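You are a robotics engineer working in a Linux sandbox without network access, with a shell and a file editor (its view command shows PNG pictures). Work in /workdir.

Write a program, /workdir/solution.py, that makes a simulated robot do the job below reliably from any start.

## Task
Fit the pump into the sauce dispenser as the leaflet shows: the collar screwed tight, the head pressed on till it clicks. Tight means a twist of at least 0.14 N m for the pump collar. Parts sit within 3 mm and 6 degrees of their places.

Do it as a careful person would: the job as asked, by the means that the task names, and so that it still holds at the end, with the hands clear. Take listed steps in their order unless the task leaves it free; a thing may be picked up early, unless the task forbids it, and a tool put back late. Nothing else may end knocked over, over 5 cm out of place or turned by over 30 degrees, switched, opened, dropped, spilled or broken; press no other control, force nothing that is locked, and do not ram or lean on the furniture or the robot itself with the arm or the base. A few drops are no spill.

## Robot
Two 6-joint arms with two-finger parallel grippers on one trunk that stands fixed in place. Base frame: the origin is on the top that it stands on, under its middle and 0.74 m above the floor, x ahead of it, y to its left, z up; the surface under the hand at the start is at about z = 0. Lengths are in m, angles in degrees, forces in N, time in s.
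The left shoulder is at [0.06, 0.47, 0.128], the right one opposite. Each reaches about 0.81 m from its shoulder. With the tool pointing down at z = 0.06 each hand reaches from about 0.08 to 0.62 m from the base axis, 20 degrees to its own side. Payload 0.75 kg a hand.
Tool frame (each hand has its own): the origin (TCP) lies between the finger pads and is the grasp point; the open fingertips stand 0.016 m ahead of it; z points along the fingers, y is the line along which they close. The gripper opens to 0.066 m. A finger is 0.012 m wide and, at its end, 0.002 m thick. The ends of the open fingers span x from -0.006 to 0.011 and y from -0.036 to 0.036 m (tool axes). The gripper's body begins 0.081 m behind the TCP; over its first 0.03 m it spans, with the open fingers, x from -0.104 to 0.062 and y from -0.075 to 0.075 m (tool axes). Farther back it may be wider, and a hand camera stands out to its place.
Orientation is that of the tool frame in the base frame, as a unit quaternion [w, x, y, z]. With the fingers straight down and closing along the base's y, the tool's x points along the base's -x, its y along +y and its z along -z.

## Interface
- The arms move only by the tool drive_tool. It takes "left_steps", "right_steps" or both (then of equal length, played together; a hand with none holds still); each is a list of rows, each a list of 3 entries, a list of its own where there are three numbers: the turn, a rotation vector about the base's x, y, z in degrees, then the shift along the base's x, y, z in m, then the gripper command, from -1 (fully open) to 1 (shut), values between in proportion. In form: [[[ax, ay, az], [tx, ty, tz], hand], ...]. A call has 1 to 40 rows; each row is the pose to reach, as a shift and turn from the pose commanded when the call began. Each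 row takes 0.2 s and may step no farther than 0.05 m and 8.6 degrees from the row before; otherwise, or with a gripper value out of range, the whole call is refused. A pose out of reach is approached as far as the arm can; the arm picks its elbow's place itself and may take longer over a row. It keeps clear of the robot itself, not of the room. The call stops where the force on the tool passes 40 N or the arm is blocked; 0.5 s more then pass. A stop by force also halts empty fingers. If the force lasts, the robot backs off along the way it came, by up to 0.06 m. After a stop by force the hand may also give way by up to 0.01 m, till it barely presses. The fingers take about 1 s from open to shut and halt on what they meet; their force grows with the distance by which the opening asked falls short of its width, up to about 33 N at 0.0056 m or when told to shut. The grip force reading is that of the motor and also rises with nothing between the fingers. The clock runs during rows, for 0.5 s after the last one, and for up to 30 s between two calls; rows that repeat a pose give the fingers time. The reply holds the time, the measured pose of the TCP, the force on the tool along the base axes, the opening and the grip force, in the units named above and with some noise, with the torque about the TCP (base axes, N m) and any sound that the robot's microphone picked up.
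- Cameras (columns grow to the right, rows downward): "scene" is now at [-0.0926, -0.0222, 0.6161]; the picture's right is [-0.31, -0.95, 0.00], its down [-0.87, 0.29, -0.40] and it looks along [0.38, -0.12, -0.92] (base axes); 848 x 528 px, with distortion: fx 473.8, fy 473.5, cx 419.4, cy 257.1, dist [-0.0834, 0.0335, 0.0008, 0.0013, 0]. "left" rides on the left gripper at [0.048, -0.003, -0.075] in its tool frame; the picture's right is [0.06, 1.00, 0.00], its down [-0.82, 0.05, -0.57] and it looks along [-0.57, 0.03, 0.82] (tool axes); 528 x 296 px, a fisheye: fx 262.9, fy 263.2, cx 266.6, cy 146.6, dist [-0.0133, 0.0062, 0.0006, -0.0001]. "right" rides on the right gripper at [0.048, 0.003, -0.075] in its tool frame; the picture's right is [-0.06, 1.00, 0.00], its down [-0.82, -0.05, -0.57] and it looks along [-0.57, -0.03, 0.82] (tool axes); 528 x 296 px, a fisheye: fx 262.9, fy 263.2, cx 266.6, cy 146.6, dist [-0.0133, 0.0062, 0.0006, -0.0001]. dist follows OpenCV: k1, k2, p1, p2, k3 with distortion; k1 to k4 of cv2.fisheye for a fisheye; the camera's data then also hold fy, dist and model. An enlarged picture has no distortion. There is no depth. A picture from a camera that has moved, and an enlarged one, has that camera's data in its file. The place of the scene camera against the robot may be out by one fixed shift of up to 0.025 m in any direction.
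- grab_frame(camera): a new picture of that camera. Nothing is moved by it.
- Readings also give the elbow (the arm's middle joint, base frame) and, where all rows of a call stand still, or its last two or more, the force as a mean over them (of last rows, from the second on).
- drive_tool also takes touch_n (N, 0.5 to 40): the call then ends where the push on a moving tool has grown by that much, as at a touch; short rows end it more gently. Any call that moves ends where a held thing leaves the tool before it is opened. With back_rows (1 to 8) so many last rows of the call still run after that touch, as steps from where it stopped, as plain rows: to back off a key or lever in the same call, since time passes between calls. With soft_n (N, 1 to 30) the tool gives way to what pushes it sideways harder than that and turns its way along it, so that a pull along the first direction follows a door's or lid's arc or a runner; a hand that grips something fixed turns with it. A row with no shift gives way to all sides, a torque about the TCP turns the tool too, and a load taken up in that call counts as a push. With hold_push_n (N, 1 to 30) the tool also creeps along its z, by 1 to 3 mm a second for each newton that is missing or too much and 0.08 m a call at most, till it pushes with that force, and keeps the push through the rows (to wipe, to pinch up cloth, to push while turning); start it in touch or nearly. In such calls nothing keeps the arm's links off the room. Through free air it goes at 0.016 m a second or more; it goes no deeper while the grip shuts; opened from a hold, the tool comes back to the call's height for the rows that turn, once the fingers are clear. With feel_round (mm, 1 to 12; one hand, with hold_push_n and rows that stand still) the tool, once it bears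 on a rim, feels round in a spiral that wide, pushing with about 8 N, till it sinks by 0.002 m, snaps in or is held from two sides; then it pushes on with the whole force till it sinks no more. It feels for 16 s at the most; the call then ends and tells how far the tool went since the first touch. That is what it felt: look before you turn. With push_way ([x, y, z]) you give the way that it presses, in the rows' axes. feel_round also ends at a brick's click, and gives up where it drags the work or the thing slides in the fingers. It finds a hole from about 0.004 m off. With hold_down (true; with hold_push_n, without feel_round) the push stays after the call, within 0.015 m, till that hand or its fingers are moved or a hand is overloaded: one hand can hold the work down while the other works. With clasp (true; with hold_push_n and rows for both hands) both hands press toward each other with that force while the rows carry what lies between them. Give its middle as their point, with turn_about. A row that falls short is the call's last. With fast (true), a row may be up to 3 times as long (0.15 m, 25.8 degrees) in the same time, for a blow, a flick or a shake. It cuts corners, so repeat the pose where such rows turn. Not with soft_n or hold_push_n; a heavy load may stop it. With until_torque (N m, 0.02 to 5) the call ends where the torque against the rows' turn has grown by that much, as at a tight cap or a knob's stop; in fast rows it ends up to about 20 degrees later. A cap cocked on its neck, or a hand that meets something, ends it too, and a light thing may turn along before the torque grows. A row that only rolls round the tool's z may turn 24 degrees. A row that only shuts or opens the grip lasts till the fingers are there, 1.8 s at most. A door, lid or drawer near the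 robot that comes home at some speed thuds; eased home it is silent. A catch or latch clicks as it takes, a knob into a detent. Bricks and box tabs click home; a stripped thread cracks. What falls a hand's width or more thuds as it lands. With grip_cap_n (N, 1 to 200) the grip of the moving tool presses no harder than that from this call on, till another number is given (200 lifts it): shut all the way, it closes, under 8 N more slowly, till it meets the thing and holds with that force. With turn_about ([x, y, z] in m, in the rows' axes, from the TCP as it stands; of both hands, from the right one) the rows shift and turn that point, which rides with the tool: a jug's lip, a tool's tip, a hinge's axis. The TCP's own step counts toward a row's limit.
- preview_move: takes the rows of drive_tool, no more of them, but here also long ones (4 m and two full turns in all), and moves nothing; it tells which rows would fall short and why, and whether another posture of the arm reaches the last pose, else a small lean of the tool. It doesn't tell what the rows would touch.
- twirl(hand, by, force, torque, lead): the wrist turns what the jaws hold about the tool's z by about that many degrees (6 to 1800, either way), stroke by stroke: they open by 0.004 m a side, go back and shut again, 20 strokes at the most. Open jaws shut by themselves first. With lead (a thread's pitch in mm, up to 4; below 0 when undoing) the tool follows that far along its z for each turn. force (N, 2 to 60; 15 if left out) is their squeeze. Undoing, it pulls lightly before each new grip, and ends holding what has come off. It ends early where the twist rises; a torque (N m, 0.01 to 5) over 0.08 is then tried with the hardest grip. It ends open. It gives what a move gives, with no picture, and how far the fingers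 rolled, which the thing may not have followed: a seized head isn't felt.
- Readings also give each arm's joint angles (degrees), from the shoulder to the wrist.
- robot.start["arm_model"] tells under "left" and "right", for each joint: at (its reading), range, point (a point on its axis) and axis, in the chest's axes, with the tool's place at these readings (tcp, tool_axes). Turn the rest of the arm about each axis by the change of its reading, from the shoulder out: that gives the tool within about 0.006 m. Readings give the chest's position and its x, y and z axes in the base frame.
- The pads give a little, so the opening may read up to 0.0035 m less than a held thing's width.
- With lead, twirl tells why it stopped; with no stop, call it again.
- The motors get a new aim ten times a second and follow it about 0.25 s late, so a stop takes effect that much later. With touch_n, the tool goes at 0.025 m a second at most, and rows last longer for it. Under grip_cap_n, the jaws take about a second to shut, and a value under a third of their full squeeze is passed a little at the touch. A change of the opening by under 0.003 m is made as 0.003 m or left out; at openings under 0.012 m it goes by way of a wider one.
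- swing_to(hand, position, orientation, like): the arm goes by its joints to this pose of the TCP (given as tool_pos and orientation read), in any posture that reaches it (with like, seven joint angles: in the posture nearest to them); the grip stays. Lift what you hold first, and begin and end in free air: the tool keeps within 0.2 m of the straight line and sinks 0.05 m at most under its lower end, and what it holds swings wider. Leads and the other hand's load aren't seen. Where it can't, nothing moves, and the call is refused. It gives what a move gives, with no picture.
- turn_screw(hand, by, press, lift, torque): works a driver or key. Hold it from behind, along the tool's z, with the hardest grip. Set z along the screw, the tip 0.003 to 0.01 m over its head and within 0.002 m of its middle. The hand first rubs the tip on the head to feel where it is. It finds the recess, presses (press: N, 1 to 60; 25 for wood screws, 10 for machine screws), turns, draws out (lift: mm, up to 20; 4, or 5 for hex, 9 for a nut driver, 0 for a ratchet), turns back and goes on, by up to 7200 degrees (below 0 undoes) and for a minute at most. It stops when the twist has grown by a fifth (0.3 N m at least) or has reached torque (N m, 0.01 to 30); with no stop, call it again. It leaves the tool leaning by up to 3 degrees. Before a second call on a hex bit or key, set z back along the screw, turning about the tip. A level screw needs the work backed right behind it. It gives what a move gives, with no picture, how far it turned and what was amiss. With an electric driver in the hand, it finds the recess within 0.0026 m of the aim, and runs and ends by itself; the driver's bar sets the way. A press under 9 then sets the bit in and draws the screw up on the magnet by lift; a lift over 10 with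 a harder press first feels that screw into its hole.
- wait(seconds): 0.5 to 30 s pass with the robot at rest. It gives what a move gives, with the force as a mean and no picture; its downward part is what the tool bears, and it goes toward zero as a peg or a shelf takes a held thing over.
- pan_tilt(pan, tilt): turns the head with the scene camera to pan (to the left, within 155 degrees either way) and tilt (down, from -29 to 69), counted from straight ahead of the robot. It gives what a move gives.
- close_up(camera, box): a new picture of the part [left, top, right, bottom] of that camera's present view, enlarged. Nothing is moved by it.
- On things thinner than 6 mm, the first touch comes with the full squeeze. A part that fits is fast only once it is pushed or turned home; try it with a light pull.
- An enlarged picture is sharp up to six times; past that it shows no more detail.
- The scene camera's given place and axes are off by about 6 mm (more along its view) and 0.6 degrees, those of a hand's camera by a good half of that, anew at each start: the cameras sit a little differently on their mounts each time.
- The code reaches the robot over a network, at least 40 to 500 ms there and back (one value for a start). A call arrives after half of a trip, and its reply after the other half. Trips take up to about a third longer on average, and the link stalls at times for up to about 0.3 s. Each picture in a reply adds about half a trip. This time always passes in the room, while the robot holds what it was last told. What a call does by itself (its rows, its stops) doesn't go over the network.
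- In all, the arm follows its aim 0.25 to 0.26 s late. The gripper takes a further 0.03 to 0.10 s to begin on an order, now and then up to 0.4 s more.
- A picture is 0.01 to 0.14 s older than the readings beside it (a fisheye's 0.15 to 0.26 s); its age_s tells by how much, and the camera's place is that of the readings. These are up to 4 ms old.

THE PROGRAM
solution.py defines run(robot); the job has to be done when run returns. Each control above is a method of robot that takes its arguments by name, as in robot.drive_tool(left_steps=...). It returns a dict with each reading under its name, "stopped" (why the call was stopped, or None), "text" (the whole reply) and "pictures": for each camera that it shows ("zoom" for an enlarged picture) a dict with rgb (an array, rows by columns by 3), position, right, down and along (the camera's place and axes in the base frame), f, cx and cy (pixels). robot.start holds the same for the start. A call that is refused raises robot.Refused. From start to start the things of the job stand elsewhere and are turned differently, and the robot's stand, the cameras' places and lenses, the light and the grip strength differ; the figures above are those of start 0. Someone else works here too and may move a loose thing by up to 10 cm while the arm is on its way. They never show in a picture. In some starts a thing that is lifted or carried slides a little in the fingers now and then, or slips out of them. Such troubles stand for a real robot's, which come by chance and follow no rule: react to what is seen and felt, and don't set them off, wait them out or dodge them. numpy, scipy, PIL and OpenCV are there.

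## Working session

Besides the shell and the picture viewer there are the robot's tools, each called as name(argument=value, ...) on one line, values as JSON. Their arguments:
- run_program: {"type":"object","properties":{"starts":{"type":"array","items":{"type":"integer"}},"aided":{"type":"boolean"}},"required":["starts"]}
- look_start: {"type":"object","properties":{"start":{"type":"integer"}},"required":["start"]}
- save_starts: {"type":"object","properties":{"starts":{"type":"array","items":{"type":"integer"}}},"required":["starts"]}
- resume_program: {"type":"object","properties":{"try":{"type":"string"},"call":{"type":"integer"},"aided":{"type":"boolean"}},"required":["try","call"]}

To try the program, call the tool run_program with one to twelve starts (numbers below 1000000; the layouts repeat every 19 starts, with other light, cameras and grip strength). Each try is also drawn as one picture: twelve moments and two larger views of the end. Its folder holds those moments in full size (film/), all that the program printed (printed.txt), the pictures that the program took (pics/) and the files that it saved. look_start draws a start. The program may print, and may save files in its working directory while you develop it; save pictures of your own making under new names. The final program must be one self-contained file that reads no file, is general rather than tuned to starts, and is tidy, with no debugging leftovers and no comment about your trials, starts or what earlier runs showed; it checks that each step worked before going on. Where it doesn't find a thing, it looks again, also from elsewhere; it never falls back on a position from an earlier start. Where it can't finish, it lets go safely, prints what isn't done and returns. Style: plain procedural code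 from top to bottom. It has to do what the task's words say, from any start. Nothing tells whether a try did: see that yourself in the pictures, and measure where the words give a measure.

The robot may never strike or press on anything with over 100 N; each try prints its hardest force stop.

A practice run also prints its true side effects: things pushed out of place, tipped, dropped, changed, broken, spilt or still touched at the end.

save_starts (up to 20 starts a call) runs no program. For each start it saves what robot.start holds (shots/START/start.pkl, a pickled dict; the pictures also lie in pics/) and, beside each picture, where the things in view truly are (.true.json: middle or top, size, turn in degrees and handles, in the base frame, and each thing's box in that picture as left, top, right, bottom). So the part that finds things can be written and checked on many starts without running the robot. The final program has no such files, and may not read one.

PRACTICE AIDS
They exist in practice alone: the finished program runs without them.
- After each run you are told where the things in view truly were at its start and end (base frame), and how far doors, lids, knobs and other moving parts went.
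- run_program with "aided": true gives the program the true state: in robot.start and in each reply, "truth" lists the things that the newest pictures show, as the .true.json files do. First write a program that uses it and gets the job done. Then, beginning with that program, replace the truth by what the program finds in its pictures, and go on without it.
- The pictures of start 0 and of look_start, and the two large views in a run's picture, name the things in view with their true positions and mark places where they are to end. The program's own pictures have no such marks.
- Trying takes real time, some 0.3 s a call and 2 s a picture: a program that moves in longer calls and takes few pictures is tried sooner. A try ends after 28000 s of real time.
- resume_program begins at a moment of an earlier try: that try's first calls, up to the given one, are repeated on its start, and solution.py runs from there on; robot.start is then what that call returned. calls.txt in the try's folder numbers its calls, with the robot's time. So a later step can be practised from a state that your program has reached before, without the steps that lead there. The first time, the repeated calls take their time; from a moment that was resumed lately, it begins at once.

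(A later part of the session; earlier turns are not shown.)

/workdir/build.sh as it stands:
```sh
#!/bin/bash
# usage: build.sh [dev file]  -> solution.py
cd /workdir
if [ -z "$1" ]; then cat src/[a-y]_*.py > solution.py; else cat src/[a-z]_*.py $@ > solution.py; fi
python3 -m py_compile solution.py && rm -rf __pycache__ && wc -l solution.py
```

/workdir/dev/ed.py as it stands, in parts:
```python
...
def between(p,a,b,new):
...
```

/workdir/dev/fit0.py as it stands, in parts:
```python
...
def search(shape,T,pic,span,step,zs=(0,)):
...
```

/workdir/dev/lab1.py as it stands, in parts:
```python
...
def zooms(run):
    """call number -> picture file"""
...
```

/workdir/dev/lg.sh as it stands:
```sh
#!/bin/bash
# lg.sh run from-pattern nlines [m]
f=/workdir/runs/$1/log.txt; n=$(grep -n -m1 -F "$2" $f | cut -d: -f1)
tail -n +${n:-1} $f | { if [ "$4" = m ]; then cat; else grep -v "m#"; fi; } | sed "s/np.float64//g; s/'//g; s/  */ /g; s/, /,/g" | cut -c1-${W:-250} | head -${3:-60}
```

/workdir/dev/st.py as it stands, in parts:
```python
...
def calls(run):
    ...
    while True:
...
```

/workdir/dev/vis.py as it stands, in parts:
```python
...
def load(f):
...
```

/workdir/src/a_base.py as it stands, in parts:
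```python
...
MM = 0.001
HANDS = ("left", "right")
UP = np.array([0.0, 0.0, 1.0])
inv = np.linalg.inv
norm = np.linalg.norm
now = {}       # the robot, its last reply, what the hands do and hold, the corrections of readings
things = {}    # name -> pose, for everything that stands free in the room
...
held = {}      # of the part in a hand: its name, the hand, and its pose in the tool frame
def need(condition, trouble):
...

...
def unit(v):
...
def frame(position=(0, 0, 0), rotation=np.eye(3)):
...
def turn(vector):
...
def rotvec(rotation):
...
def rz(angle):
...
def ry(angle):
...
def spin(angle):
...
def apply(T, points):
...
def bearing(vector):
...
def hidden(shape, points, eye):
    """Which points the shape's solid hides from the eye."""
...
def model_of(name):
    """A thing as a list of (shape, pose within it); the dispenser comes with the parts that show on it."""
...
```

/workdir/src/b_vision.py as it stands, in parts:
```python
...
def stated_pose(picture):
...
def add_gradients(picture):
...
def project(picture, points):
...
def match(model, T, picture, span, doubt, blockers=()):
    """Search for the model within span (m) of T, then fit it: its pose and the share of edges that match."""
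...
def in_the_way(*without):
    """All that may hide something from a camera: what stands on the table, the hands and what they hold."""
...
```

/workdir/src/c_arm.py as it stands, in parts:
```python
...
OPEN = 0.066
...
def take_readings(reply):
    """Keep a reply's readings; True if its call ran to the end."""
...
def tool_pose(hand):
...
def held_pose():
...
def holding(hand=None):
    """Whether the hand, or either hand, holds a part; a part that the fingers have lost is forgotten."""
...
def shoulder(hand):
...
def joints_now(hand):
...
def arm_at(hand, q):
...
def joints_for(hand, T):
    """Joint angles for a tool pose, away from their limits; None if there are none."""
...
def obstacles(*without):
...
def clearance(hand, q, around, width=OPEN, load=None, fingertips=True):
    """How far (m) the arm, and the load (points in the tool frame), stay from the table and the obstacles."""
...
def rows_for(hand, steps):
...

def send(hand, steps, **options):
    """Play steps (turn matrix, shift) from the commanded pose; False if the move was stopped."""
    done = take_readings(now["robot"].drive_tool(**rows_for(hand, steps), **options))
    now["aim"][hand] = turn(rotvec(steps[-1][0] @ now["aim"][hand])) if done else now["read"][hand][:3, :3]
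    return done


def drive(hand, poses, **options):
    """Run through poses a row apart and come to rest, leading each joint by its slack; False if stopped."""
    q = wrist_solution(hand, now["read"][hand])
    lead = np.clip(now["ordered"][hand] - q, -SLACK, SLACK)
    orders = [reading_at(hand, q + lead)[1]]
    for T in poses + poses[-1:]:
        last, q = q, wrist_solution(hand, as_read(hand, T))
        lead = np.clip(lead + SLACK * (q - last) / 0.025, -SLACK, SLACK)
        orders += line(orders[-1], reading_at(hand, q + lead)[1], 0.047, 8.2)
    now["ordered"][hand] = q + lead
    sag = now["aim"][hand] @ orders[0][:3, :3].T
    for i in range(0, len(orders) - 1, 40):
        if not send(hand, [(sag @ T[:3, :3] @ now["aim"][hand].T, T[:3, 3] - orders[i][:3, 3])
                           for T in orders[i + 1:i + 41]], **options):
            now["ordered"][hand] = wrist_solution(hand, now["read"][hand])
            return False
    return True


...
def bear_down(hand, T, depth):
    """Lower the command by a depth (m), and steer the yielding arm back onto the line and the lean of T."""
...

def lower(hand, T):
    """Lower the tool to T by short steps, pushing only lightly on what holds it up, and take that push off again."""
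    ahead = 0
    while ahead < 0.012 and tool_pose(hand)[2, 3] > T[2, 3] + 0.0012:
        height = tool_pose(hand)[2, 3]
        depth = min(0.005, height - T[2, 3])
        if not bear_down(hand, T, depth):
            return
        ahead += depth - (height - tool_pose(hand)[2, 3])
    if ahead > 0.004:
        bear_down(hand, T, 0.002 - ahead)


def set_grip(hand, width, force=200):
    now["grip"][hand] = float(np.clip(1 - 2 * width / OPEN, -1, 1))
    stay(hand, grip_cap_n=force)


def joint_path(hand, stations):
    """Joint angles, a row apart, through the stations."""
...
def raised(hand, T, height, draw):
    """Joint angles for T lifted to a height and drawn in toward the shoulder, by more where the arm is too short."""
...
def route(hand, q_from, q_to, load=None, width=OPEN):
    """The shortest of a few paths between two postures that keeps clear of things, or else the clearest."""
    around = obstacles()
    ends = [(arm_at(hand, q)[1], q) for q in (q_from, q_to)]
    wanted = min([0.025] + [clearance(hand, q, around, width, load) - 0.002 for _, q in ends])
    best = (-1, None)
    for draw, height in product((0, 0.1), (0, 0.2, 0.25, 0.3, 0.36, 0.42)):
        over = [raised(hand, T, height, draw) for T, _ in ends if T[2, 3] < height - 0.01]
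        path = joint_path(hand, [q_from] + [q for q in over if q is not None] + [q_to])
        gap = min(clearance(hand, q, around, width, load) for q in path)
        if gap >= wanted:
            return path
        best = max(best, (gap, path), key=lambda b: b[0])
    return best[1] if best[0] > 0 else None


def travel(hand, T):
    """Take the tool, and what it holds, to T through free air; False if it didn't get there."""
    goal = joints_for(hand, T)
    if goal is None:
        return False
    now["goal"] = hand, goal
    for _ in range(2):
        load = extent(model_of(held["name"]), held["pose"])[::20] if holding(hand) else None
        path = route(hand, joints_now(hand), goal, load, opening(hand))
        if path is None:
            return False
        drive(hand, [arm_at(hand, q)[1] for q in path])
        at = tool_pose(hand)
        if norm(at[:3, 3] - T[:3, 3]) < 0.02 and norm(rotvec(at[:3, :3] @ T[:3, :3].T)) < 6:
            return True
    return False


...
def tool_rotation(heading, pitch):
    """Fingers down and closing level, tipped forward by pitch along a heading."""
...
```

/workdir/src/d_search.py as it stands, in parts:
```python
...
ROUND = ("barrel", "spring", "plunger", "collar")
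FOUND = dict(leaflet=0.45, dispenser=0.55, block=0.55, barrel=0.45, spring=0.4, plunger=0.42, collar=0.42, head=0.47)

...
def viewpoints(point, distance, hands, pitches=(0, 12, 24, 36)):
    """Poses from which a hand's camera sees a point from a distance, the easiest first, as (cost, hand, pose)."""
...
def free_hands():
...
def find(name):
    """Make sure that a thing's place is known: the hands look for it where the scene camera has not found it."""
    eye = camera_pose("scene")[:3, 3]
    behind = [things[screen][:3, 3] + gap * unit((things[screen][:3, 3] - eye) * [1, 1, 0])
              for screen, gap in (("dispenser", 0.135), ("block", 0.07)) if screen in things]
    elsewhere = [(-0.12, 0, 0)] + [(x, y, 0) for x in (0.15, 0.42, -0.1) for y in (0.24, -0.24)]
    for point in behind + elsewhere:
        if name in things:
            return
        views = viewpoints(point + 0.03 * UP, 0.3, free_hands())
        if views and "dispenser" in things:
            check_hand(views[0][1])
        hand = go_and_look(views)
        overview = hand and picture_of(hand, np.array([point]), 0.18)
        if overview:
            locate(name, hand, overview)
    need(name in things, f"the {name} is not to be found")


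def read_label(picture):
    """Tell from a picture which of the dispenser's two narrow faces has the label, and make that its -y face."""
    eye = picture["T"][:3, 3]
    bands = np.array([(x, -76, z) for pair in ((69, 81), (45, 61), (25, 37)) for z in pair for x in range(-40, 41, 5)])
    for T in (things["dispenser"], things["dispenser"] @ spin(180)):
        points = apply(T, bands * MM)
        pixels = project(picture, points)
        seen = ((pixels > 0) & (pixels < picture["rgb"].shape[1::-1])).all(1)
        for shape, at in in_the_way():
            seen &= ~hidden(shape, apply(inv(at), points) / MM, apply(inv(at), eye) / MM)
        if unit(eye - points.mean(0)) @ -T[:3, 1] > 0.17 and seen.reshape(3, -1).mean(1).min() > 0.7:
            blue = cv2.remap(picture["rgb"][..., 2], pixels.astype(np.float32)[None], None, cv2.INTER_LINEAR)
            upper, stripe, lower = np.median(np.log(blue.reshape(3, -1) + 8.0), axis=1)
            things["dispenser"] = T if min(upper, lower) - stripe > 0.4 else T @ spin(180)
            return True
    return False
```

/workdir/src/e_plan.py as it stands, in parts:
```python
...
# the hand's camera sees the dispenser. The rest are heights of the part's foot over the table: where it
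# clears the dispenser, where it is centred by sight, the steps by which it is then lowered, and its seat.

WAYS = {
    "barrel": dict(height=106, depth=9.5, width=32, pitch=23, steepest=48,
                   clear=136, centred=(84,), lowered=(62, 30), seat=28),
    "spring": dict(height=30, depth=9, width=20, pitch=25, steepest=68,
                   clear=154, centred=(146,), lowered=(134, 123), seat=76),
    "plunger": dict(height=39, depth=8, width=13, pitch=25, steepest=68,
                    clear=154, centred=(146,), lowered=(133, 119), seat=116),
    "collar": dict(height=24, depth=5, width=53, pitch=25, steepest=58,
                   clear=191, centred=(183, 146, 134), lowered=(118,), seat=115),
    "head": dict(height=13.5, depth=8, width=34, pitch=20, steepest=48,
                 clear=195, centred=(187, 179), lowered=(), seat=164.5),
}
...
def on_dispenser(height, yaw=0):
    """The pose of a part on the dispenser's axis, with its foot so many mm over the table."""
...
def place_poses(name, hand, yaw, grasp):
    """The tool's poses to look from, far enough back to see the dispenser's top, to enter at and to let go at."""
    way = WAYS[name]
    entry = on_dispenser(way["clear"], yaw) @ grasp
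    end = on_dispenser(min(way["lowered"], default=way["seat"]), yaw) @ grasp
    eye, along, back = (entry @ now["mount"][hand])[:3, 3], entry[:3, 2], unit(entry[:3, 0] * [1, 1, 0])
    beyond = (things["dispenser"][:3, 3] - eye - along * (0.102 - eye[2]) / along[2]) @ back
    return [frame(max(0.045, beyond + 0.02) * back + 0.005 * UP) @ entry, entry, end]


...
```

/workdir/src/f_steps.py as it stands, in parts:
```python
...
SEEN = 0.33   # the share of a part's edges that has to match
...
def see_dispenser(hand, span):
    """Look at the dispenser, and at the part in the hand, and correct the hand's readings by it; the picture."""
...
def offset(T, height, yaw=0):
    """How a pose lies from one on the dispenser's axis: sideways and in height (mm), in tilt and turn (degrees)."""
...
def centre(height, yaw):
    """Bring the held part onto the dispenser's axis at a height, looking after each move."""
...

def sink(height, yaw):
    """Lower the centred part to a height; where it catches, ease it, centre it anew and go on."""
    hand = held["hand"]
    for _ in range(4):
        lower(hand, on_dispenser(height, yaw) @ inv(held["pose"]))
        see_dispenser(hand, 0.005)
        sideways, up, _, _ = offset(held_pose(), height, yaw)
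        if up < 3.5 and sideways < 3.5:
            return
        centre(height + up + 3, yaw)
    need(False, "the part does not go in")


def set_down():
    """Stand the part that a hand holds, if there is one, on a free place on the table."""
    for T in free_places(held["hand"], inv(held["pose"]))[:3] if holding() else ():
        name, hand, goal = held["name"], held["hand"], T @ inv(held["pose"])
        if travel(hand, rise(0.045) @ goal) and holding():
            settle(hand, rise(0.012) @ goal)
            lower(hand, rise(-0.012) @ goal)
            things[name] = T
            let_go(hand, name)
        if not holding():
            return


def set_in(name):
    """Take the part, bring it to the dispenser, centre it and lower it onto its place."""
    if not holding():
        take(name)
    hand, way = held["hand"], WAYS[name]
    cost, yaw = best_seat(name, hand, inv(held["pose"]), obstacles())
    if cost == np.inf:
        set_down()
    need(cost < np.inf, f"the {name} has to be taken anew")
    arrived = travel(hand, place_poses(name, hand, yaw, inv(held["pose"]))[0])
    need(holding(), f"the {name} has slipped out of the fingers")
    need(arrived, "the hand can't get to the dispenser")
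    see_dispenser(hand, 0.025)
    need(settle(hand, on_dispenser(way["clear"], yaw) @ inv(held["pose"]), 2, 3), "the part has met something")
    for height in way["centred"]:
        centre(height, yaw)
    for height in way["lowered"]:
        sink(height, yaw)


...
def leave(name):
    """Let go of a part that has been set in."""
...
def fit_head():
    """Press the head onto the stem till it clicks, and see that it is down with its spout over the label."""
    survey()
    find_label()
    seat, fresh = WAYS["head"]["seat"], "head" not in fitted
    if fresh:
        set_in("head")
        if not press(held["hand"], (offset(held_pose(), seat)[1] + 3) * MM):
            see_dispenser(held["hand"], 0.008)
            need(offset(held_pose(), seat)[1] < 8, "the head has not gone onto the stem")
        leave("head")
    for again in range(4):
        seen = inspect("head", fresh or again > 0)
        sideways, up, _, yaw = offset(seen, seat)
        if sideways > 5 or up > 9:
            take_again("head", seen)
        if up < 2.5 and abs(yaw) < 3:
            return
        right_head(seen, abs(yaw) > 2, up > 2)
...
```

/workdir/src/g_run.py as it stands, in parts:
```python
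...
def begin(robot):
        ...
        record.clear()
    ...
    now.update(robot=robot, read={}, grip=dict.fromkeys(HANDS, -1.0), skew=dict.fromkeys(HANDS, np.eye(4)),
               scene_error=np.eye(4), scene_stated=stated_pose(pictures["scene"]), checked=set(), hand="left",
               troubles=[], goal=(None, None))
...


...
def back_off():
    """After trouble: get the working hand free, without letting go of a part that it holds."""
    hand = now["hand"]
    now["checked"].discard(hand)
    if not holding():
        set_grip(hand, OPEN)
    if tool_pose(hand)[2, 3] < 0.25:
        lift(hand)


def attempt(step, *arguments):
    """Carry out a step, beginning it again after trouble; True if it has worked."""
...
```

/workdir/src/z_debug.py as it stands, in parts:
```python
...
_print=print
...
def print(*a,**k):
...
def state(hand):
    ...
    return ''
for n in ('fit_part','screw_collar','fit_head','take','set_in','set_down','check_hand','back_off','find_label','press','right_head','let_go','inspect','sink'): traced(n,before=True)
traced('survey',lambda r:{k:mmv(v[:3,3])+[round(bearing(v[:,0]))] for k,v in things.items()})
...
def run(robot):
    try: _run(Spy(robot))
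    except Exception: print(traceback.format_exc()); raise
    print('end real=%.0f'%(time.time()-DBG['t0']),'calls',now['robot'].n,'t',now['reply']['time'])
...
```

```bash
cd /workdir && cat > dev/aim3.py <<'E'
from dev.st import *
import glob
def R(r,h): w,x,y,z=r[h+'_orientation']; return Rotation.from_quat([x,y,z,w]).as_matrix()
for run in sorted(glob.glob('runs/03[12]_*')+glob.glob('runs/028_*')):
  run=run[5:]
  try: C=calls(run)
  except Exception: continue
  for h in HANDS:
    segs=[]
    for n,(k,kw,r) in C.items():
        if k!='drive_tool' or h+'_steps' not in kw: continue
        if r.get('stopped'): aim=R(r,h); segs.append((n,r['stopped'][28:60],np.radians(r[h+'_joint angles'][-1])*(1 if h=='right' else -1),[])); continue
        if segs:
            aim=turn(kw[h+'_steps'][-1][0])@aim
            if abs(r[h+'_gripper_width']-0.066)<0.002 or len(segs[-1][3])>8: segs[-1][3].append((np.radians(r[h+'_joint angles'][-1])*(1 if h=='right' else -1),rotvec(aim.T@R(r,h))))
    for n,t,q0,seg in segs:
        if len(seg)<12: continue
        q=np.array([a for a,_ in seg]); e=np.array([b[0]+1j*b[1] for _,b in seg])
        d=(e-(0.03+1.33j)*np.exp(-1j*q)).mean()
        print(run,h,n,t,len(q),'sd %.0f'%np.degrees(q.std()),'delta in forearm frame at stop',np.round(d*np.exp(1j*q0),2))
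E
python3 -m dev.aim3
```

```text
028_start19 right 265 d): the torque grew by the amoun 44 sd 30 delta in forearm frame at stop (0.69-1.1j)
028_start21 right 324 d): the torque grew by the amoun 38 sd 26 delta in forearm frame at stop (1.19-1.08j)
028_start22 right 275 d): the torque grew by the amoun 42 sd 65 delta in forearm frame at stop (0.17-1.01j)
028_start23 right 290 d): the torque grew by the amoun 45 sd 74 delta in forearm frame at stop (0.29-1.21j)
031_start43 right 282 d): the torque grew by the amoun 36 sd 21 delta in forearm frame at stop (0.45-1.38j)
032_start57 right 277 d): the torque grew by the amoun 46 sd 29 delta in forearm frame at stop (0.37-0.87j)
032_start58 left 312 ): the torque grew by the amount 53 sd 75 delta in forearm frame at stop (-0.14-1.6j)
032_start59 right 286 d): the torque grew by the amoun 40 sd 26 delta in forearm frame at stop (0.62-0.94j)
032_start60 right 296 d): the torque grew by the amoun 41 sd 61 delta in forearm frame at stop (0.13-0.94j)
032_start61 right 276 d): the torque grew by the amoun 49 sd 16 delta in forearm frame at stop (0.48-1.54j)
032_start62 right 303 d): the torque grew by the amoun 44 sd 17 delta in forearm frame at stop (0.16-1.34j)
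032_start65 left 319 ): the torque grew by the amount 41 sd 63 delta in forearm frame at stop (-0.27-1.74j)
032_start66 right 293 d): the torque grew by the amoun 44 sd 103 delta in forearm frame at stop (-0.31-1.38j)
032_start67 right 275 d): the torque grew by the amoun 43 sd 54 delta in forearm frame at stop -1.15j
032_start68 right 284 d): the torque grew by the amoun 41 sd 75 delta in forearm frame at stop (0.21-1.11j)
```

```bash
cd /workdir && python3 - <<'E'
from dev.st import *
C=calls('032_start64'); h='right'
def R(r,h): w,x,y,z=r[h+'_orientation']; return Rotation.from_quat([x,y,z,w]).as_matrix()
aim=ry(180); last=0
for n,(k,kw,r) in C.items():
    if k!='drive_tool' or h+'_steps' not in kw: continue
    aim=turn(kw[h+'_steps'][-1][0])@aim
    e=norm(rotvec(aim.T@R(r,h)))
    if abs(e-last)>1.5: print(n,rotvec(aim.T@R(r,h)).round(1),len(kw[h+'_steps']),r[h+'_joint angles'],r['text'][:400])
    last=e
E
grep -h "  call " runs/032_*/log.txt runs/031_*/log.txt | grep -v "torque grew\|heard\|force on the tool" | cut -c1-260
```

```text
197 [0.1 1.1 0.1] 13 [56.2, 25.8, 0.0, 56.5, 3.1, 77.7, -12.5] time: 236.7
left_tool_pos: [0.2947, 0.4699, 0.3639]
left_orientation: [0.023, -0.02, 0.999, -0.031]
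left_contact_force: [2.1, 0.0, 1.2]
left_ft_torque: [0.0, -0.02, -0.01]
left_gripper_width: 0.0656
left_finger_force: 0.0
left_joint angles: [-3.1, -19.4, 0.0, 83.2, 4.0, 113.6, 0.9]
left_elbow: [0.016, 0.468, 0.4309]
right_tool_pos: [0.3569, -0.0069, 0.2253]
right_orientation: [0.152, -0.554, 0.814
222 [-0.1  2.5  0.2] 4 [57.2, 35.3, 0.0, 52.3, 2.8, 73.2, -10.7] time: 264.0
left_tool_pos: [0.294, 0.4699, 0.3643]
left_orientation: [0.023, -0.02, 0.999, -0.031]
left_contact_force: [0.8, -0.3, 0.0]
left_ft_torque: [0.02, 0.01, 0.02]
left_gripper_width: 0.0656
left_finger_force: 0.0
left_joint angles: [-3.1, -19.5, 0.0, 83.2, 4.0, 113.7, 0.8]
left_elbow: [0.016, 0.468, 0.4309]
right_tool_pos: [0.3705, 0.0289, 0.1623]
right_orientation: [0.144, -0.547, 0.82, 0
240 [-0.4  2.7  0.3] 6 [56.8, 31.4, 0.0, 55.5, 2.8, 74.9, -11.7] time: 284.1
left_tool_pos: [0.2939, 0.47, 0.3645]
left_orientation: [0.024, -0.02, 0.999, -0.031]
left_contact_force: [1.2, -0.2, 0.1]
left_ft_torque: [0.0, 0.01, 0.01]
left_gripper_width: 0.0656
left_finger_force: 0.1
left_joint angles: [-3.1, -19.6, 0.0, 83.2, 4.0, 113.7, 0.8]
left_elbow: [0.016, 0.468, 0.4309]
right_tool_pos: [0.3639, 0.0113, 0.1801]
right_orientation: [0.137, -0.553, 0.817, 0.
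244 [ 0.1  0.4 -0.2] 19 [-0.7, -16.6, 0.0, 81.1, -0.7, 117.2, -1.6] time: 291.2
left_tool_pos: [0.2938, 0.47, 0.3645]
left_orientation: [0.024, -0.02, 0.999, -0.031]
left_contact_force: [0.2, -0.1, 0.7]
left_ft_torque: [0.01, -0.01, -0.01]
left_gripper_width: 0.0656
left_finger_force: 0.1
left_joint angles: [-3.1, -19.6, 0.0, 83.2, 4.0, 113.7, 0.8]
left_elbow: [0.016, 0.468, 0.4309]
right_tool_pos: [0.2965, -0.4752, 0.3623]
right_orientation: [-0.014, -0.004, 1.0,
446 [ 1.  -2.9 -0.7] 9 [55.5, 35.1, 0.0, 49.5, 10.7, 79.8, -32.9] time: 609.8
left_tool_pos: [0.2869, 0.4487, 0.3612]
left_orientation: [0.012, 0.108, 0.993, -0.04]
left_contact_force: [0.1, 0.2, 0.0]
left_ft_torque: [-0.03, 0.0, 0.01]
left_gripper_width: 0.066
left_finger_force: 0.0
left_joint angles: [1.2, -20.0, 0.0, 84.3, 5.2, 114.6, -9.0]
left_elbow: [0.014, 0.4711, 0.4299]
right_tool_pos: [0.3547, 0.023, 0.1784]
right_orientation: [0.114, -0.684, 0.711, 0.
447 [ 0.  -0.9 -0.6] 9 [55.4, 35.2, 0.0, 49.1, 10.7, 80.7, -32.8] time: 612.2
left_tool_pos: [0.2869, 0.4487, 0.3612]
left_orientation: [0.012, 0.108, 0.993, -0.04]
left_contact_force: [-1.1, -0.6, 0.1]
left_ft_torque: [-0.02, 0.0, -0.01]
left_gripper_width: 0.066
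left_finger_force: 0.1
left_joint angles: [1.2, -20.0, 0.0, 84.3, 5.2, 114.6, -9.0]
left_elbow: [0.014, 0.4711, 0.4299]
right_tool_pos: [0.3546, 0.0213, 0.1789]
right_orientation: [0.109, -0.684, 0.711
454 [ 0.1  0.2 -0.1] 18 [-0.5, -16.3, 0.0, 81.3, -1.8, 117.1, -1.3] time: 626.2
left_tool_pos: [0.2868, 0.4487, 0.3613]
left_orientation: [0.012, 0.108, 0.993, -0.04]
left_contact_force: [-0.3, 0.7, 0.7]
left_ft_torque: [-0.01, -0.01, 0.04]
left_gripper_width: 0.066
left_finger_force: 0.0
left_joint angles: [1.2, -20.0, 0.0, 84.3, 5.2, 114.6, -9.0]
left_elbow: [0.0131, 0.4709, 0.4302]
right_tool_pos: [0.2975, -0.4776, 0.36]
right_orientation: [-0.018, 0.001, 1.0, 
  call 324 drive_tool None {'left hand out of reach, approached as far as the arm can': 'row 2 (row 2: joint 6 at its end (1 is at the shoulder); short by 0.003 m and 2.0 degrees)'}
```

```bash
cd /workdir && python3 - <<'E'
import glob,re
for f in sorted(glob.glob('runs/03[12]_*/log.txt')+glob.glob('runs/028_*/log.txt')):
    if '63' in f: continue
    L=[l for l in open(f) if 'm#' not in l and 'bear_down' not in l]
    idx=[i for i,l in enumerate(L) if l.startswith('>')]+[len(L)]
    for a,b in zip(idx,idx[1:]):
        if L[a].startswith('> sink') and sum('< lower' in l for l in L[a:b])>1:
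            print(f,L[a].strip())
            for l in L[a+1:b]: print('   ',re.sub(r'skew.*? p ','p ',l.strip().replace("'",''))[:150])
E
```

```text
runs/028_start21/log.txt > sink [119, 225] call 159 t=224 real=415
    < lower [right] err [0.3, -0.7, 0.9] p [157.9, -61.1, 165.8] F [0.5, 0.3, 4.0] tw -0.050 w 11.6/33 q6 -6
    < see_dispenser [right, 0.005] rel [3.5, 1.9, 121.4] tilt [-0.4 -1.1] yaw -135.7 p [157.5, -60.6, 165.8] F [0.5, 0.3, 4.0] tw -0.050 w 11.6/33 q6 -6 T
    < see_dispenser [right, 0.005] rel [1.3, 0.8, 122.5] tilt [-3.5 -1.5] yaw -135.0 p [158.3, -59.1, 168.0] F [-2.4, -7.1, -1.5] tw 0.060 w 11.2/33 q6 -8
    < see_dispenser [right, 0.005] rel [0.4, 0.8, 126.3] tilt [-1.2 -2.4] yaw -135.3 p [157.4, -59.2, 171.3] F [-2.8, -7.3, -5.0] tw -0.092 w 11.2/33 q6 -
    < see_dispenser [right, 0.005] rel [-0.9, 0.4, 123.4] tilt [ 0.2 -0.1] yaw -135.4 p [158.2, -60.9, 168.9] F [-3.9, -9.6, -2.9] tw -0.054 w 11.2/33 q6 
    < lower [right] err [0.4, -0.6, -0.7] p [157.9, -61.9, 163.8] F [-2.3, -2.8, -0.1] tw -0.077 w 11.2/33 q6 -12
    < see_dispenser [right, 0.005] rel [0.9, 0.1, 118.5] tilt [-0.7  0.6] yaw -135.1 p [158.3, -60.9, 163.6] F [-2.3, -2.8, -0.1] tw -0.077 w 11.2/33 q6 -
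runs/031_start43/log.txt > sink [134, 90] call 107 t=165 real=312
    < lower [right] err [0.7, -0.2, -0.2] p [224.2, -84.1, 173.6] F [-0.2, 2.0, 4.0] tw 0.037 w 18.5/33 q6 11
    < see_dispenser [right, 0.005] rel [-1.6, 4.7, 132.0] tilt [ 2.  -1.2] yaw 90.0 p [223.6, -84.1, 173.4] F [-0.2, 2.0, 4.0] tw 0.037 w 18.5/33 q6 11 TR
    < see_dispenser [right, 0.005] rel [0.7, -1.7, 136.2] tilt [-0.6  0.1] yaw 89.7 p [221.4, -86.3, 177.1] F [3.2, 9.3, -2.2] tw -0.040 w 18.5/33 q6 12 T
    < see_dispenser [right, 0.005] rel [-0.2, 0.3, 134.7] tilt [-0.2 -0.5] yaw 90.3 p [222.0, -84.6, 175.7] F [2.9, 5.3, 3.5] tw -0.025 w 18.5/33 q6 12 TR
    < lower [right] err [-0.3, 0.2, 0.7] p [222.0, -84.6, 175.7] F [2.9, 5.3, 3.5] tw -0.025 w 18.5/33 q6 12
    < see_dispenser [right, 0.005] rel [-0.2, 0.3, 134.6] tilt [-0.3 -0.6] yaw 90.3 p [222.0, -84.7, 175.5] F [2.9, 5.3, 3.5] tw -0.025 w 18.5/33 q6 12 TR
runs/032_start62/log.txt > sink [123, 90] call 113 t=142 real=328
    < lower [right] err [-1.0, -0.5, -1.0] p [222.4, -82.6, 162.4] F [-0.3, 1.6, 5.2] tw -0.031 w 18.6/27 q6 11
    < see_dispenser [right, 0.005] rel [0.0, -8.3, 125.2] tilt [-0.2  1.2] yaw 90.1 p [222.5, -81.9, 162.3] F [-0.3, 1.6, 5.2] tw -0.031 w 18.6/27 q6 11
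    < see_dispenser [right, 0.005] rel [-0.0, 2.3, 125.6] tilt [-1.9  5.1] yaw 90.1 p [226.8, -76.9, 165.5] F [2.1, 5.7, 1.2] tw -0.080 w 18.6/27 q6 11
    < see_dispenser [right, 0.005] rel [0.9, 2.1, 127.1] tilt [-0.8  0.6] yaw 89.6 p [225.4, -81.0, 167.4] F [-2.3, -8.5, -2.4] tw -0.054 w 18.6/27 q6 13
    < see_dispenser [right, 0.005] rel [0.4, 0.2, 128.0] tilt [0.4 0.3] yaw 89.7 p [224.1, -82.9, 168.5] F [-0.4, -0.4, 2.6] tw -0.059 w 18.6/27 q6 12
    < lower [right] err [0.0, 0.8, -0.3] p [223.3, -82.0, 163.1] F [0.9, 0.3, 4.5] tw -0.032 w 18.6/27 q6 13
    < see_dispenser [right, 0.005] rel [-0.2, 0.1, 122.7] tilt [ 0.1 -0.1] yaw 89.9 p [223.3, -82.4, 163.0] F [0.9, 0.3, 4.5] tw -0.032 w 18.6/27 q6 13
runs/032_start65/log.txt > sink [134, 75] call 106 t=138 real=331
    < lower [right] err [-0.0, -0.1, 7.8] p [353.9, 17.3, 184.3] F [-3.1, -3.7, -6.1] tw 0.039 w 18.6/28 q6 -6
    < see_dispenser [right, 0.005] rel [0.1, -0.1, 142.3] tilt [-0.3  0. ] yaw 75.2 p [354.2, 17.7, 184.8] F [-3.1, -3.7, -6.1] tw 0.039 w 18.6/28 q6 -6
    < see_dispenser [right, 0.005] rel [0.1, 0.1, 144.2] tilt [ 0.1 -0.4] yaw 75.1 p [353.9, 17.6, 186.8] F [9.8, 16.7, 1.7] tw -0.021 w 18.6/29 q6 -6
    < lower [right] err [-1.2, -0.6, 11.3] p [352.9, 16.9, 187.8] F [-4.6, -7.5, -6.5] tw 0.057 w 18.6/29 q6 -6
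    < see_dispenser [right, 0.005] rel [2.3, 0.8, 145.2] tilt [-0.4 -0.5] yaw 75.0 p [352.3, 16.8, 187.7] F [-4.6, -7.5, -6.5] tw 0.057 w 18.6/29 q6 -6
    < see_dispenser [right, 0.005] rel [-0.6, -0.1, 151.1] tilt [-1.3 -0.3] yaw 75.0 p [355.3, 18.3, 191.7] F [-4.4, -8.0, -3.7] tw 0.076 w 18.6/29 q6 -7
    < lower [right] err [0.4, 1.2, -0.2] p [354.2, 19.0, 174.3] F [1.2, 3.1, 3.0] tw -0.044 w 18.6/29 q6 -6
    < see_dispenser [right, 0.005] rel [-0.1, -0.6, 133.7] tilt [-0.4  0. ] yaw 74.4 p [354.1, 19.3, 173.9] F [1.2, 3.1, 3.0] tw -0.044 w 18.6/29 q6 -6
```

```bash
cd /workdir && W=120 dev/lg.sh 032_start65 "> sink [134, 75]" 24; python3 - <<'E'
from dev.st import *
C=calls('032_start65'); h='left'
for n in range(101,113):
    k,kw,r=C[n]
    if k!='drive_tool': print(n,k); continue
    h=[a for a in kw if 'steps' in a][0][:-6]
    rows=kw[h+'_steps']; sh=np.array([x[1] for x in rows])*1e3
    print(n,len(rows),'last',sh[-1].round(1),np.round(rows[-1][0],1),'| p',(np.array(r[h+'_tool_pos'])*1e3).round(1),'F',r[h+'_contact_force'],np.delete(r[h+'_joint angles'],2))
E
```

```text
> sink [134,75] call 106 t=138 real=331
 < bear_down [right,0.005] p [354.2,16.9,184.3] F [-8.6,-14.3,-5.1] tw 0.039 w 18.6/30 q6 -6 lean [ 9.3 21.1]
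 < bear_down [right,0.005] p [354.7,17.8,179.3] F [3.4,5.0,4.1] tw 0.034 w 18.6/29 q6 -6 lean [ 9.4 21.2]
 < bear_down [right,(0.002790656363445887)] p [353.8,18.5,178.8] F [-3.1,-6.5,0.4] tw -0.017 w 18.6/29 q6 -6 lean [ 9.7 
 < bear_down [right,(0.002231169984869885)] p [354.0,18.1,177.7] F [0.7,1.6,3.4] tw 0.058 w 18.6/29 q6 -6 lean [ 9.5 21.
 < bear_down [right,(-0.0049900542507989795)] p [353.9,17.3,184.3] F [-3.1,-3.7,-6.1] tw 0.039 w 18.6/28 q6 -6 lean [ 9.
 < lower [right] err [-0.0,-0.1,7.8] p [353.9,17.3,184.3] F [-3.1,-3.7,-6.1] tw 0.039 w 18.6/28 q6 -6
 < see_dispenser [right,0.005] rel [0.1,-0.1,142.3] tilt [-0.3 0. ] yaw 75.2 skew [0.9,-4.8,-1.0] [-1.8 0.6 -0.5] p [354
 < see_dispenser [right,0.005] rel [0.1,0.1,144.2] tilt [ 0.1 -0.4] yaw 75.1 skew [0.4,-4.8,-0.8] [-1.8 0.8 -0.4] p [353
 < bear_down [right,0.005] p [354.2,17.1,182.5] F [7.4,14.1,2.9] tw 0.023 w 18.6/28 q6 -6 lean [ 9.2 20.7]
 < bear_down [right,0.005] p [354.1,17.4,178.2] F [10.1,17.2,4.4] tw 0.064 w 18.6/29 q6 -6 lean [ 9.4 21. ]
 < bear_down [right,(0.0015868060716325294)] p [353.8,17.9,178.2] F [-0.9,0.3,0.9] tw 0.001 w 18.6/30 q6 -6 lean [ 9.3 2
 < bear_down [right,(0.0016652773901653373)] p [354.1,16.4,177.9] F [-7.8,-13.4,-3.7] tw -0.063 w 18.6/29 q6 -6 lean [ 9
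 < bear_down [right,(0.00136980502522982)] p [354.8,17.6,178.1] F [6.2,9.2,11.5] tw -0.022 w 18.6/29 q6 -6 lean [ 9.4 21
 < bear_down [right,(0.0014737557251358335)] p [354.3,17.3,178.1] F [-7.3,-10.3,-0.7] tw 0.075 w 18.6/29 q6 -7 lean [ 9.
 < bear_down [right,(0.0015615152222799578)] p [354.4,17.3,178.1] F [-4.4,-9.1,0.4] tw -0.000 w 18.6/29 q6 -6 lean [ 9.2
 < bear_down [right,(0.0015714323889769177)] p [354.3,17.3,178.0] F [0.0,-0.9,7.5] tw 0.036 w 18.6/28 q6 -6 lean [ 9.2 2
 < bear_down [right,(0.001466497385195692)] p [354.3,17.5,178.1] F [-1.9,-5.6,4.7] tw -0.056 w 18.6/29 q6 -6 lean [ 9.4 
 < bear_down [right,(0.0014776378168118443)] p [354.7,18.2,178.1] F [-1.3,-1.6,8.2] tw 0.021 w 18.6/28 q6 -6 lean [ 9.1 
 < bear_down [right,(-0.011440340977613865)] p [352.9,16.9,187.8] F [-4.6,-7.5,-6.5] tw 0.057 w 18.6/29 q6 -6 lean [ 8.7
 < lower [right] err [-1.2,-0.6,11.3] p [352.9,16.9,187.8] F [-4.6,-7.5,-6.5] tw 0.057 w 18.6/29 q6 -6
 < see_dispenser [right,0.005] rel [2.3,0.8,145.2] tilt [-0.4 -0.5] yaw 75.0 skew [0.9,-4.2,-0.8] [-1.7 0.7 -0.4] p [352
 < see_dispenser [right,0.005] rel [-0.6,-0.1,151.1] tilt [-1.3 -0.3] yaw 75.0 skew [-0.0,-4.7,-0.9] [-1.7 1.2 -0.4] p [
 < bear_down [right,0.005] p [354.1,18.9,179.6] F [9.4,15.2,2.7] tw -0.024 w 18.6/28 q6 -6 lean [ 9.8 20.9]
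101 2 last [-2.2 -3.8 13.9] [ 0.5 -0.5 -0.2] | p [349.5  19.9 183.8] F [7.9, 12.5, 2.3] [59.2 26.6 64.   0.6 65.3 -5.7]
102 2 last [2.  3.5 8.6] [ 1.1 -0.9  0.3] | p [350.8  21.3 187. ] F [-0.2, 0.3, -4.8] [59.2 26.6 63.6  0.4 65.1 -6. ]
103 2 last [-2.2 -1.7 -5.3] [-0.4  0.7 -0.2] | p [350.1  21.7 186. ] F [10.4, 17.2, 3.3] [59.2 26.3 64.4  0.6 64.3 -6. ]
104 2 last [ 1.9  1.5 -8.4] [-1.   0.2  0.2] | p [350.4  20.5 185.5] F [-0.8, -2.9, -0.7] [59.3 26.3 64.4  0.3 64.6 -6. ]
105 2 last [0.3 0.1 0.7] [0.1 0.1 0. ] | p [350.3  20.7 185.7] F [-5.4, -10.7, -4.7] [59.3 26.3 64.3  0.3 64.6 -5.9]
106 close_up
107 4 last [ 2.5 -0.9 -5. ] [-0.3  1.  -0.2] | p [351.   20.8 184.4] F [-8.6, -14.3, -5.1] [59.  27.1 63.1  1.2 65.9 -6.5]
108 4 last [-2.7  0.7 -6.9] [-0.3  0.   0. ] | p [351.5  21.7 179.4] F [3.4, 5.0, 4.1] [59.  27.1 64.1  1.2 64.6 -6.4]
109 3 last [-0.1  0.4 -2.8] [-0.   0.  -0.2] | p [350.6  22.3 178.8] F [-3.1, -6.5, 0.4] [59.2 27.2 64.2  0.7 64.5 -5.6]
110 3 last [ 1.6 -1.6 -2.2] [-0.1  0.3  0.1] | p [350.8  21.9 177.7] F [0.7, 1.6, 3.4] [59.1 27.2 64.3  0.9 64.4 -5.8]
111 4 last [ 0.1 -0.2 24. ] [ 1.5 -0.9  0.3] | p [350.7  21.2 184.4] F [-3.1, -3.7, -6.1] [59.  27.2 63.   1.2 66.1 -6.5]
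112 close_up
```

```bash
cd /workdir && python3 - <<'E'
from dev.ed import *
between(C,'def send','def drive','''def send(hand, steps, **options):
    """Play steps (turn matrix, shift) from the commanded pose; False if the move was stopped."""
    sag = now["aim"][hand] @ now["read"][hand][:3, :3].T
    done = take_readings(now["robot"].drive_tool(**rows_for(hand, steps), **options))
    now["aim"][hand] = turn(rotvec(steps[-1][0] @ now["aim"][hand] if done else sag @ now["read"][hand][:3, :3]))
    return done


''')
between(C,'def lower','def set_grip','''def lower(hand, T):
    """Lower the tool to T by short steps, pushing only lightly on what holds it up, and take that push off again."""
    ahead = 0
    while ahead < 0.014 and tool_pose(hand)[2, 3] > T[2, 3] + 0.0015:
        height = tool_pose(hand)[2, 3]
        depth = np.clip(height - T[2, 3], 0.003, 0.005)
        if not bear_down(hand, T, depth):
            return
        ahead += depth - (height - tool_pose(hand)[2, 3])
    if ahead > 0.009:
        bear_down(hand, T, 0.007 - ahead)


''')
sub(C,'''        if path is None:
            return False
        drive(hand, [arm_at(hand, q)[1] for q in path])
''','''        if path is None or not drive(hand, [arm_at(hand, q)[1] for q in path]):
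            return False
''')
sub(D,'dispenser=0.55','dispenser=0.45')
between(D,'def read_label',None,'''def read_label(picture):
    """Tell from a picture which of the dispenser's two narrow faces has the label, and make that its -y face.

    The label shows as a dark stripe between two light ones.
    """
    eye = picture["T"][:3, 3]
    seen, quality = match(model_of("dispenser"), things["dispenser"], picture, 0.008, (5, 5, 1, 1),
                          in_the_way("dispenser"))
    grid = np.array([(x, -76, z) for z in range(22, 86, 3) for x in range(-40, 41, 5)]) * MM
    for yaw in (0, 180):
        points, outward = apply(seen @ spin(yaw), grid), -(seen @ spin(yaw))[:3, 1]
        pixels = project(picture, points)
        shown = ((pixels > 0) & (pixels < picture["rgb"].shape[1::-1])).all(1)
        for shape, at in in_the_way("dispenser"):
            shown &= ~hidden(shape, apply(inv(at), points) / MM, apply(inv(at), eye) / MM)
        if quality > SEEN and unit(eye - points.mean(0)) @ outward > 0.17 and shown.reshape(-1, 17).sum(1).min() > 11:
            blue = cv2.remap(picture["rgb"][..., 2], pixels.astype(np.float32)[None], None, cv2.INTER_LINEAR)
            rows = np.median(np.log(blue.reshape(-1, 17) + 8.0), axis=1)
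            stripe = np.minimum(np.maximum.accumulate(rows), np.maximum.accumulate(rows[::-1])[::-1]) - rows
            things["dispenser"] = things["dispenser"] @ spin(yaw if stripe.max() > 0.4 else yaw + 180)
            return True
    return False
''')
between(F,'def sink','def set_down','''def sink(name, yaw):
    """Lower the centred part to where it is let go; if it catches on the way, centre it anew and try again."""
    hand, way = held["hand"], WAYS[name]
    for _ in range(4):
        lower(hand, on_dispenser(way["release"], yaw) @ inv(held["pose"]))
        see_dispenser(hand, 0.005)
        if offset(held_pose(), way["release"])[1] < 6:
            return
        centre(way["centred"][-1], yaw)
    need(False, f"the {name} does not go in")


''')
sub(F,'''    """Take the part, bring it to the dispenser, centre it and lower it onto its place."""''','''    """Take the part, bring it to the dispenser and centre it over its place; its turn there."""''')
sub(F,'''    for height in way["lowered"]:
        sink(height, yaw)
''','''    return yaw
''')
sub(F,'def set_in(','def bring(')
sub(F,'''        set_in(name)
''','''        sink(name, bring(name))
''')
sub(F,'set_in("head")','bring("head")')
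sub(Z,"'set_in'","'bring'")
sub(P,'lowered=(62, 30)','release=30'); sub(P,'lowered=(134, 123)','release=123'); sub(P,'lowered=(133, 119)','release=119'); sub(P,'lowered=(118,)','release=118'); sub(P,'lowered=(), ','release=164.5, ')
sub(P,'on_dispenser(min(way["lowered"], default=way["seat"]), yaw)','on_dispenser(way["release"], yaw)')
sub(P,'where it is centred by sight, the steps by which it is then lowered, and its seat.','where it is centred by sight, where it is let go, and where it sits.')
sub(G,'''    if not holding():
        set_grip(hand, OPEN)
''','''    if not holding():
        set_grip(hand, OPEN)
    elif "dispenser" in things:
        sideways, up, _, _ = offset(held_pose(), WAYS[held["name"]]["seat"])
        if sideways < 12 and up < 8:
            leave(held["name"])
''')
sub(G,'''"""After trouble: get the working hand free, without letting go of a part that it holds."""''','''"""After trouble: get the working hand free. It keeps a part that it holds, unless that is down on its seat."""''')
E
ls runs/032_start63 | grep state; python3 - <<'E'
from dev.st import *
import glob
n=max(int(f.split('_')[-1][:-4]) for f in glob.glob('runs/032_start63/state_*'))
C=state('032_start63',n); hand='left'
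q=joints_now(hand); print(q, clearance(hand,q,obstacles()))
for (shape,back) in obstacles(): print(round(clearance(hand,q,[(shape,back)]),3),end=' ')
T = frame(shoulder(hand) * [1, 1, 0] + [0.24, 0, 0.35], tool_rotation(0, 0)); g=joints_for(hand,T)
around=obstacles(); ends=[(arm_at(hand, x)[1], x) for x in (q,g)]
for draw, height in product((0, 0.1,0.2), (0, 0.2, 0.25, 0.3, 0.36, 0.42)):
    over = [raised(hand, T, height, draw) for T, _ in ends if T[2, 3] < height - 0.01]
    path = joint_path(hand, [q] + [x for x in over if x is not None] + [g])
    print(draw,height,[None if o is None else o.round() for o in over],round(min(clearance(hand, x, around) for x in path),3))
for k in range(328,348): 
    if C[k][0]=='drive_tool': print(k,list(C[k][1])[0],len(list(C[k][1].values())[0]),C[k][2]['left_tool_pos'],C[k][2]['left_joint angles'])
E
```

```text
state_134.pkl
state_186.pkl
state_374.pkl
state_385.pkl
state_7.pkl
state_75.pkl
[-123.3   45.1   42.5   34.1   77.2  -67.7] 0.0626982577844123
0.063 0.141 0.147 0.147 0.147 0.147 0.147 0.147 0.147 0.147 0.147 0 0 [] -0.033
0 0.2 [array([-124.,   34.,   54.,   34.,   78.,  -68.])] -0.056
0 0.25 [array([-124.,   36.,   40.,   33.,   88.,  -62.])] -0.049
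0 0.3 [array([-125.,   27.,   45.,   34.,   91.,  -60.])] -0.033
0 0.36 [array([-126.,   19.,   45.,   34.,   98.,  -57.])] -0.032
0 0.42 [array([-129.,   10.,   47.,   36.,  106.,  -54.]), None] -0.03
0.1 0 [] -0.033
0.1 0.2 [array([-125.,   20.,   76.,   36.,   72.,  -74.])] -0.031
0.1 0.25 [array([-125.,   20.,   67.,   34.,   80.,  -69.])] -0.029
0.1 0.3 [array([-125.,   22.,   54.,   34.,   89.,  -63.])] -0.029
0.1 0.36 [array([-127.,   17.,   49.,   34.,   97.,  -58.])] -0.024
0.1 0.42 [array([-128.,   15.,   38.,   36.,  108.,  -52.]), None] -0.032
0.2 0 [] -0.033
0.2 0.2 [array([-129.,    1.,  101.,   38.,   68.,  -82.])] 0.006
0.2 0.25 [array([-129.,   -0.,   93.,   36.,   76.,  -76.])] -0.002
0.2 0.3 [array([-129.,    0.,   84.,   35.,   83.,  -70.])] -0.01
0.2 0.36 [array([-129.,    3.,   69.,   35.,   94.,  -63.])] -0.017
0.2 0.42 [array([-129.,   10.,   47.,   36.,  106.,  -54.]), None] -0.03
330 right_steps 9 [0.2951, 0.473, 0.3616] [-1.9, -18.2, 0.0, 82.6, 1.6, 115.0, 1.0]
331 right_steps 8 [0.2951, 0.473, 0.3616] [-1.9, -18.2, 0.0, 82.6, 1.6, 115.0, 1.0]
332 left_steps 12 [0.0964, 0.3155, 0.221] [76.9, -46.7, 0.0, 129.1, -0.1, 86.5, 3.6]
334 left_steps 11 [-0.1196, 0.1376, 0.1896] [125.6, -7.7, 0.0, 109.2, -15.9, 60.9, 42.4]
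336 left_steps 14 [0.1251, 0.3356, 0.2218] [60.7, -49.1, 0.0, 130.0, 2.6, 87.4, -12.2]
338 left_steps 14 [0.1523, -0.1054, 0.1821] [79.5, 32.0, 0.0, 54.9, 4.3, 71.5, -9.1]
340 left_steps 14 [0.3228, 0.2409, 0.2213] [46.4, -8.1, 0.0, 101.5, -9.5, 77.7, 49.9]
342 left_steps 12 [0.3014, -0.1205, 0.1593] [72.7, 38.4, 0.0, 52.6, -19.0, 58.2, 34.7]
344 left_steps 24 [-0.0465, 0.3276, 0.2233] [128.9, -42.7, 0.0, 127.0, -1.9, 84.6, 11.4]
346 left_steps 15 [-0.1803, -0.0939, 0.1526] [123.3, 44.6, 0.0, 43.0, -33.9, 77.3, 67.6]
```

```bash
cd /workdir && python3 - <<'E'
from dev.ed import *
sub(C,'product((0, 0.1), (0, 0.2, 0.25, 0.3, 0.36, 0.42))','product((0, 0.1, 0.24), (0, 0.2, 0.25, 0.3, 0.36, 0.42))')
sub(D,'viewpoints(point + 0.03 * UP, 0.3, free_hands())','viewpoints(point + (0.13 if name == "dispenser" else 0.03) * UP, 0.3, free_hands())')
E
cat > dev/lab2.py <<'E'
from dev.lab1 import *
import re,glob,json,inspect
src=open('src/d_search.py').read(); src=src[src.index('def read_label'):].replace('            return True','            return round(float(stripe.max()),2),round(quality,2)')
exec(src,ns)
for run in sorted(glob.glob('runs/03[12]_*')+glob.glob('runs/028_*')):
    run=run[5:]; L=open(f'runs/{run}/log.txt').read()
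    m=re.search(r"> fit_head \[\] call (\d+)",L)
    if not m: continue
    n=int(re.search(r"> find_label \[\] call (\d+)",L).group(1)); C=state(run,int(m.group(1)),n)
    d=eval(re.findall(r"'dispenser': (\[.*?\])",L[:L.index('> find_label')])[-1]); things['dispenser']=frame(np.array(d[:3])/1e3,rz(d[3]))
    f=zooms(run)[n+1]; p=json.load(open(f[:-3]+'json')); p['rgb']=np.array(Image.open(f).convert('RGB')); p['T']=now['scene_error']@stated_pose(p); p['camera']='scene'
    print(run,ns['read_label'](add_gradients(p)),round(bearing(things['dispenser'][:,0])))
E
python3 -m dev.lab2
```

```text
028_start19 (1.73, 0.69) -113
028_start21 (0.02, 0.71) 52
028_start22 False -22
028_start23 (1.41, 0.67) -54
031_start39 (1.98, 0.65) -87
031_start43 False -43
032_start57 (1.57, 0.72) -114
032_start58 (2.18, 0.69) -87
032_start59 (0.02, 0.69) 52
032_start60 False 157
032_start61 (1.72, 0.68) -55
032_start62 False -43
032_start64 False 161
032_start65 False -174
032_start66 (1.36, 0.7) -82
032_start67 (0.02, 0.72) 89
032_start68 (1.91, 0.66) -85
```

```bash
cd /workdir && python3 - <<'E'
from dev.ed import *
sub(Z,'except Exception: print(traceback.format_exc()); raise','except Exception as e: print(traceback.format_exc()); _print("CRASH",repr(e))')
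E
./build.sh dev/none.py; cp -r src bak/src_3
```

```text
1590 solution.py
```

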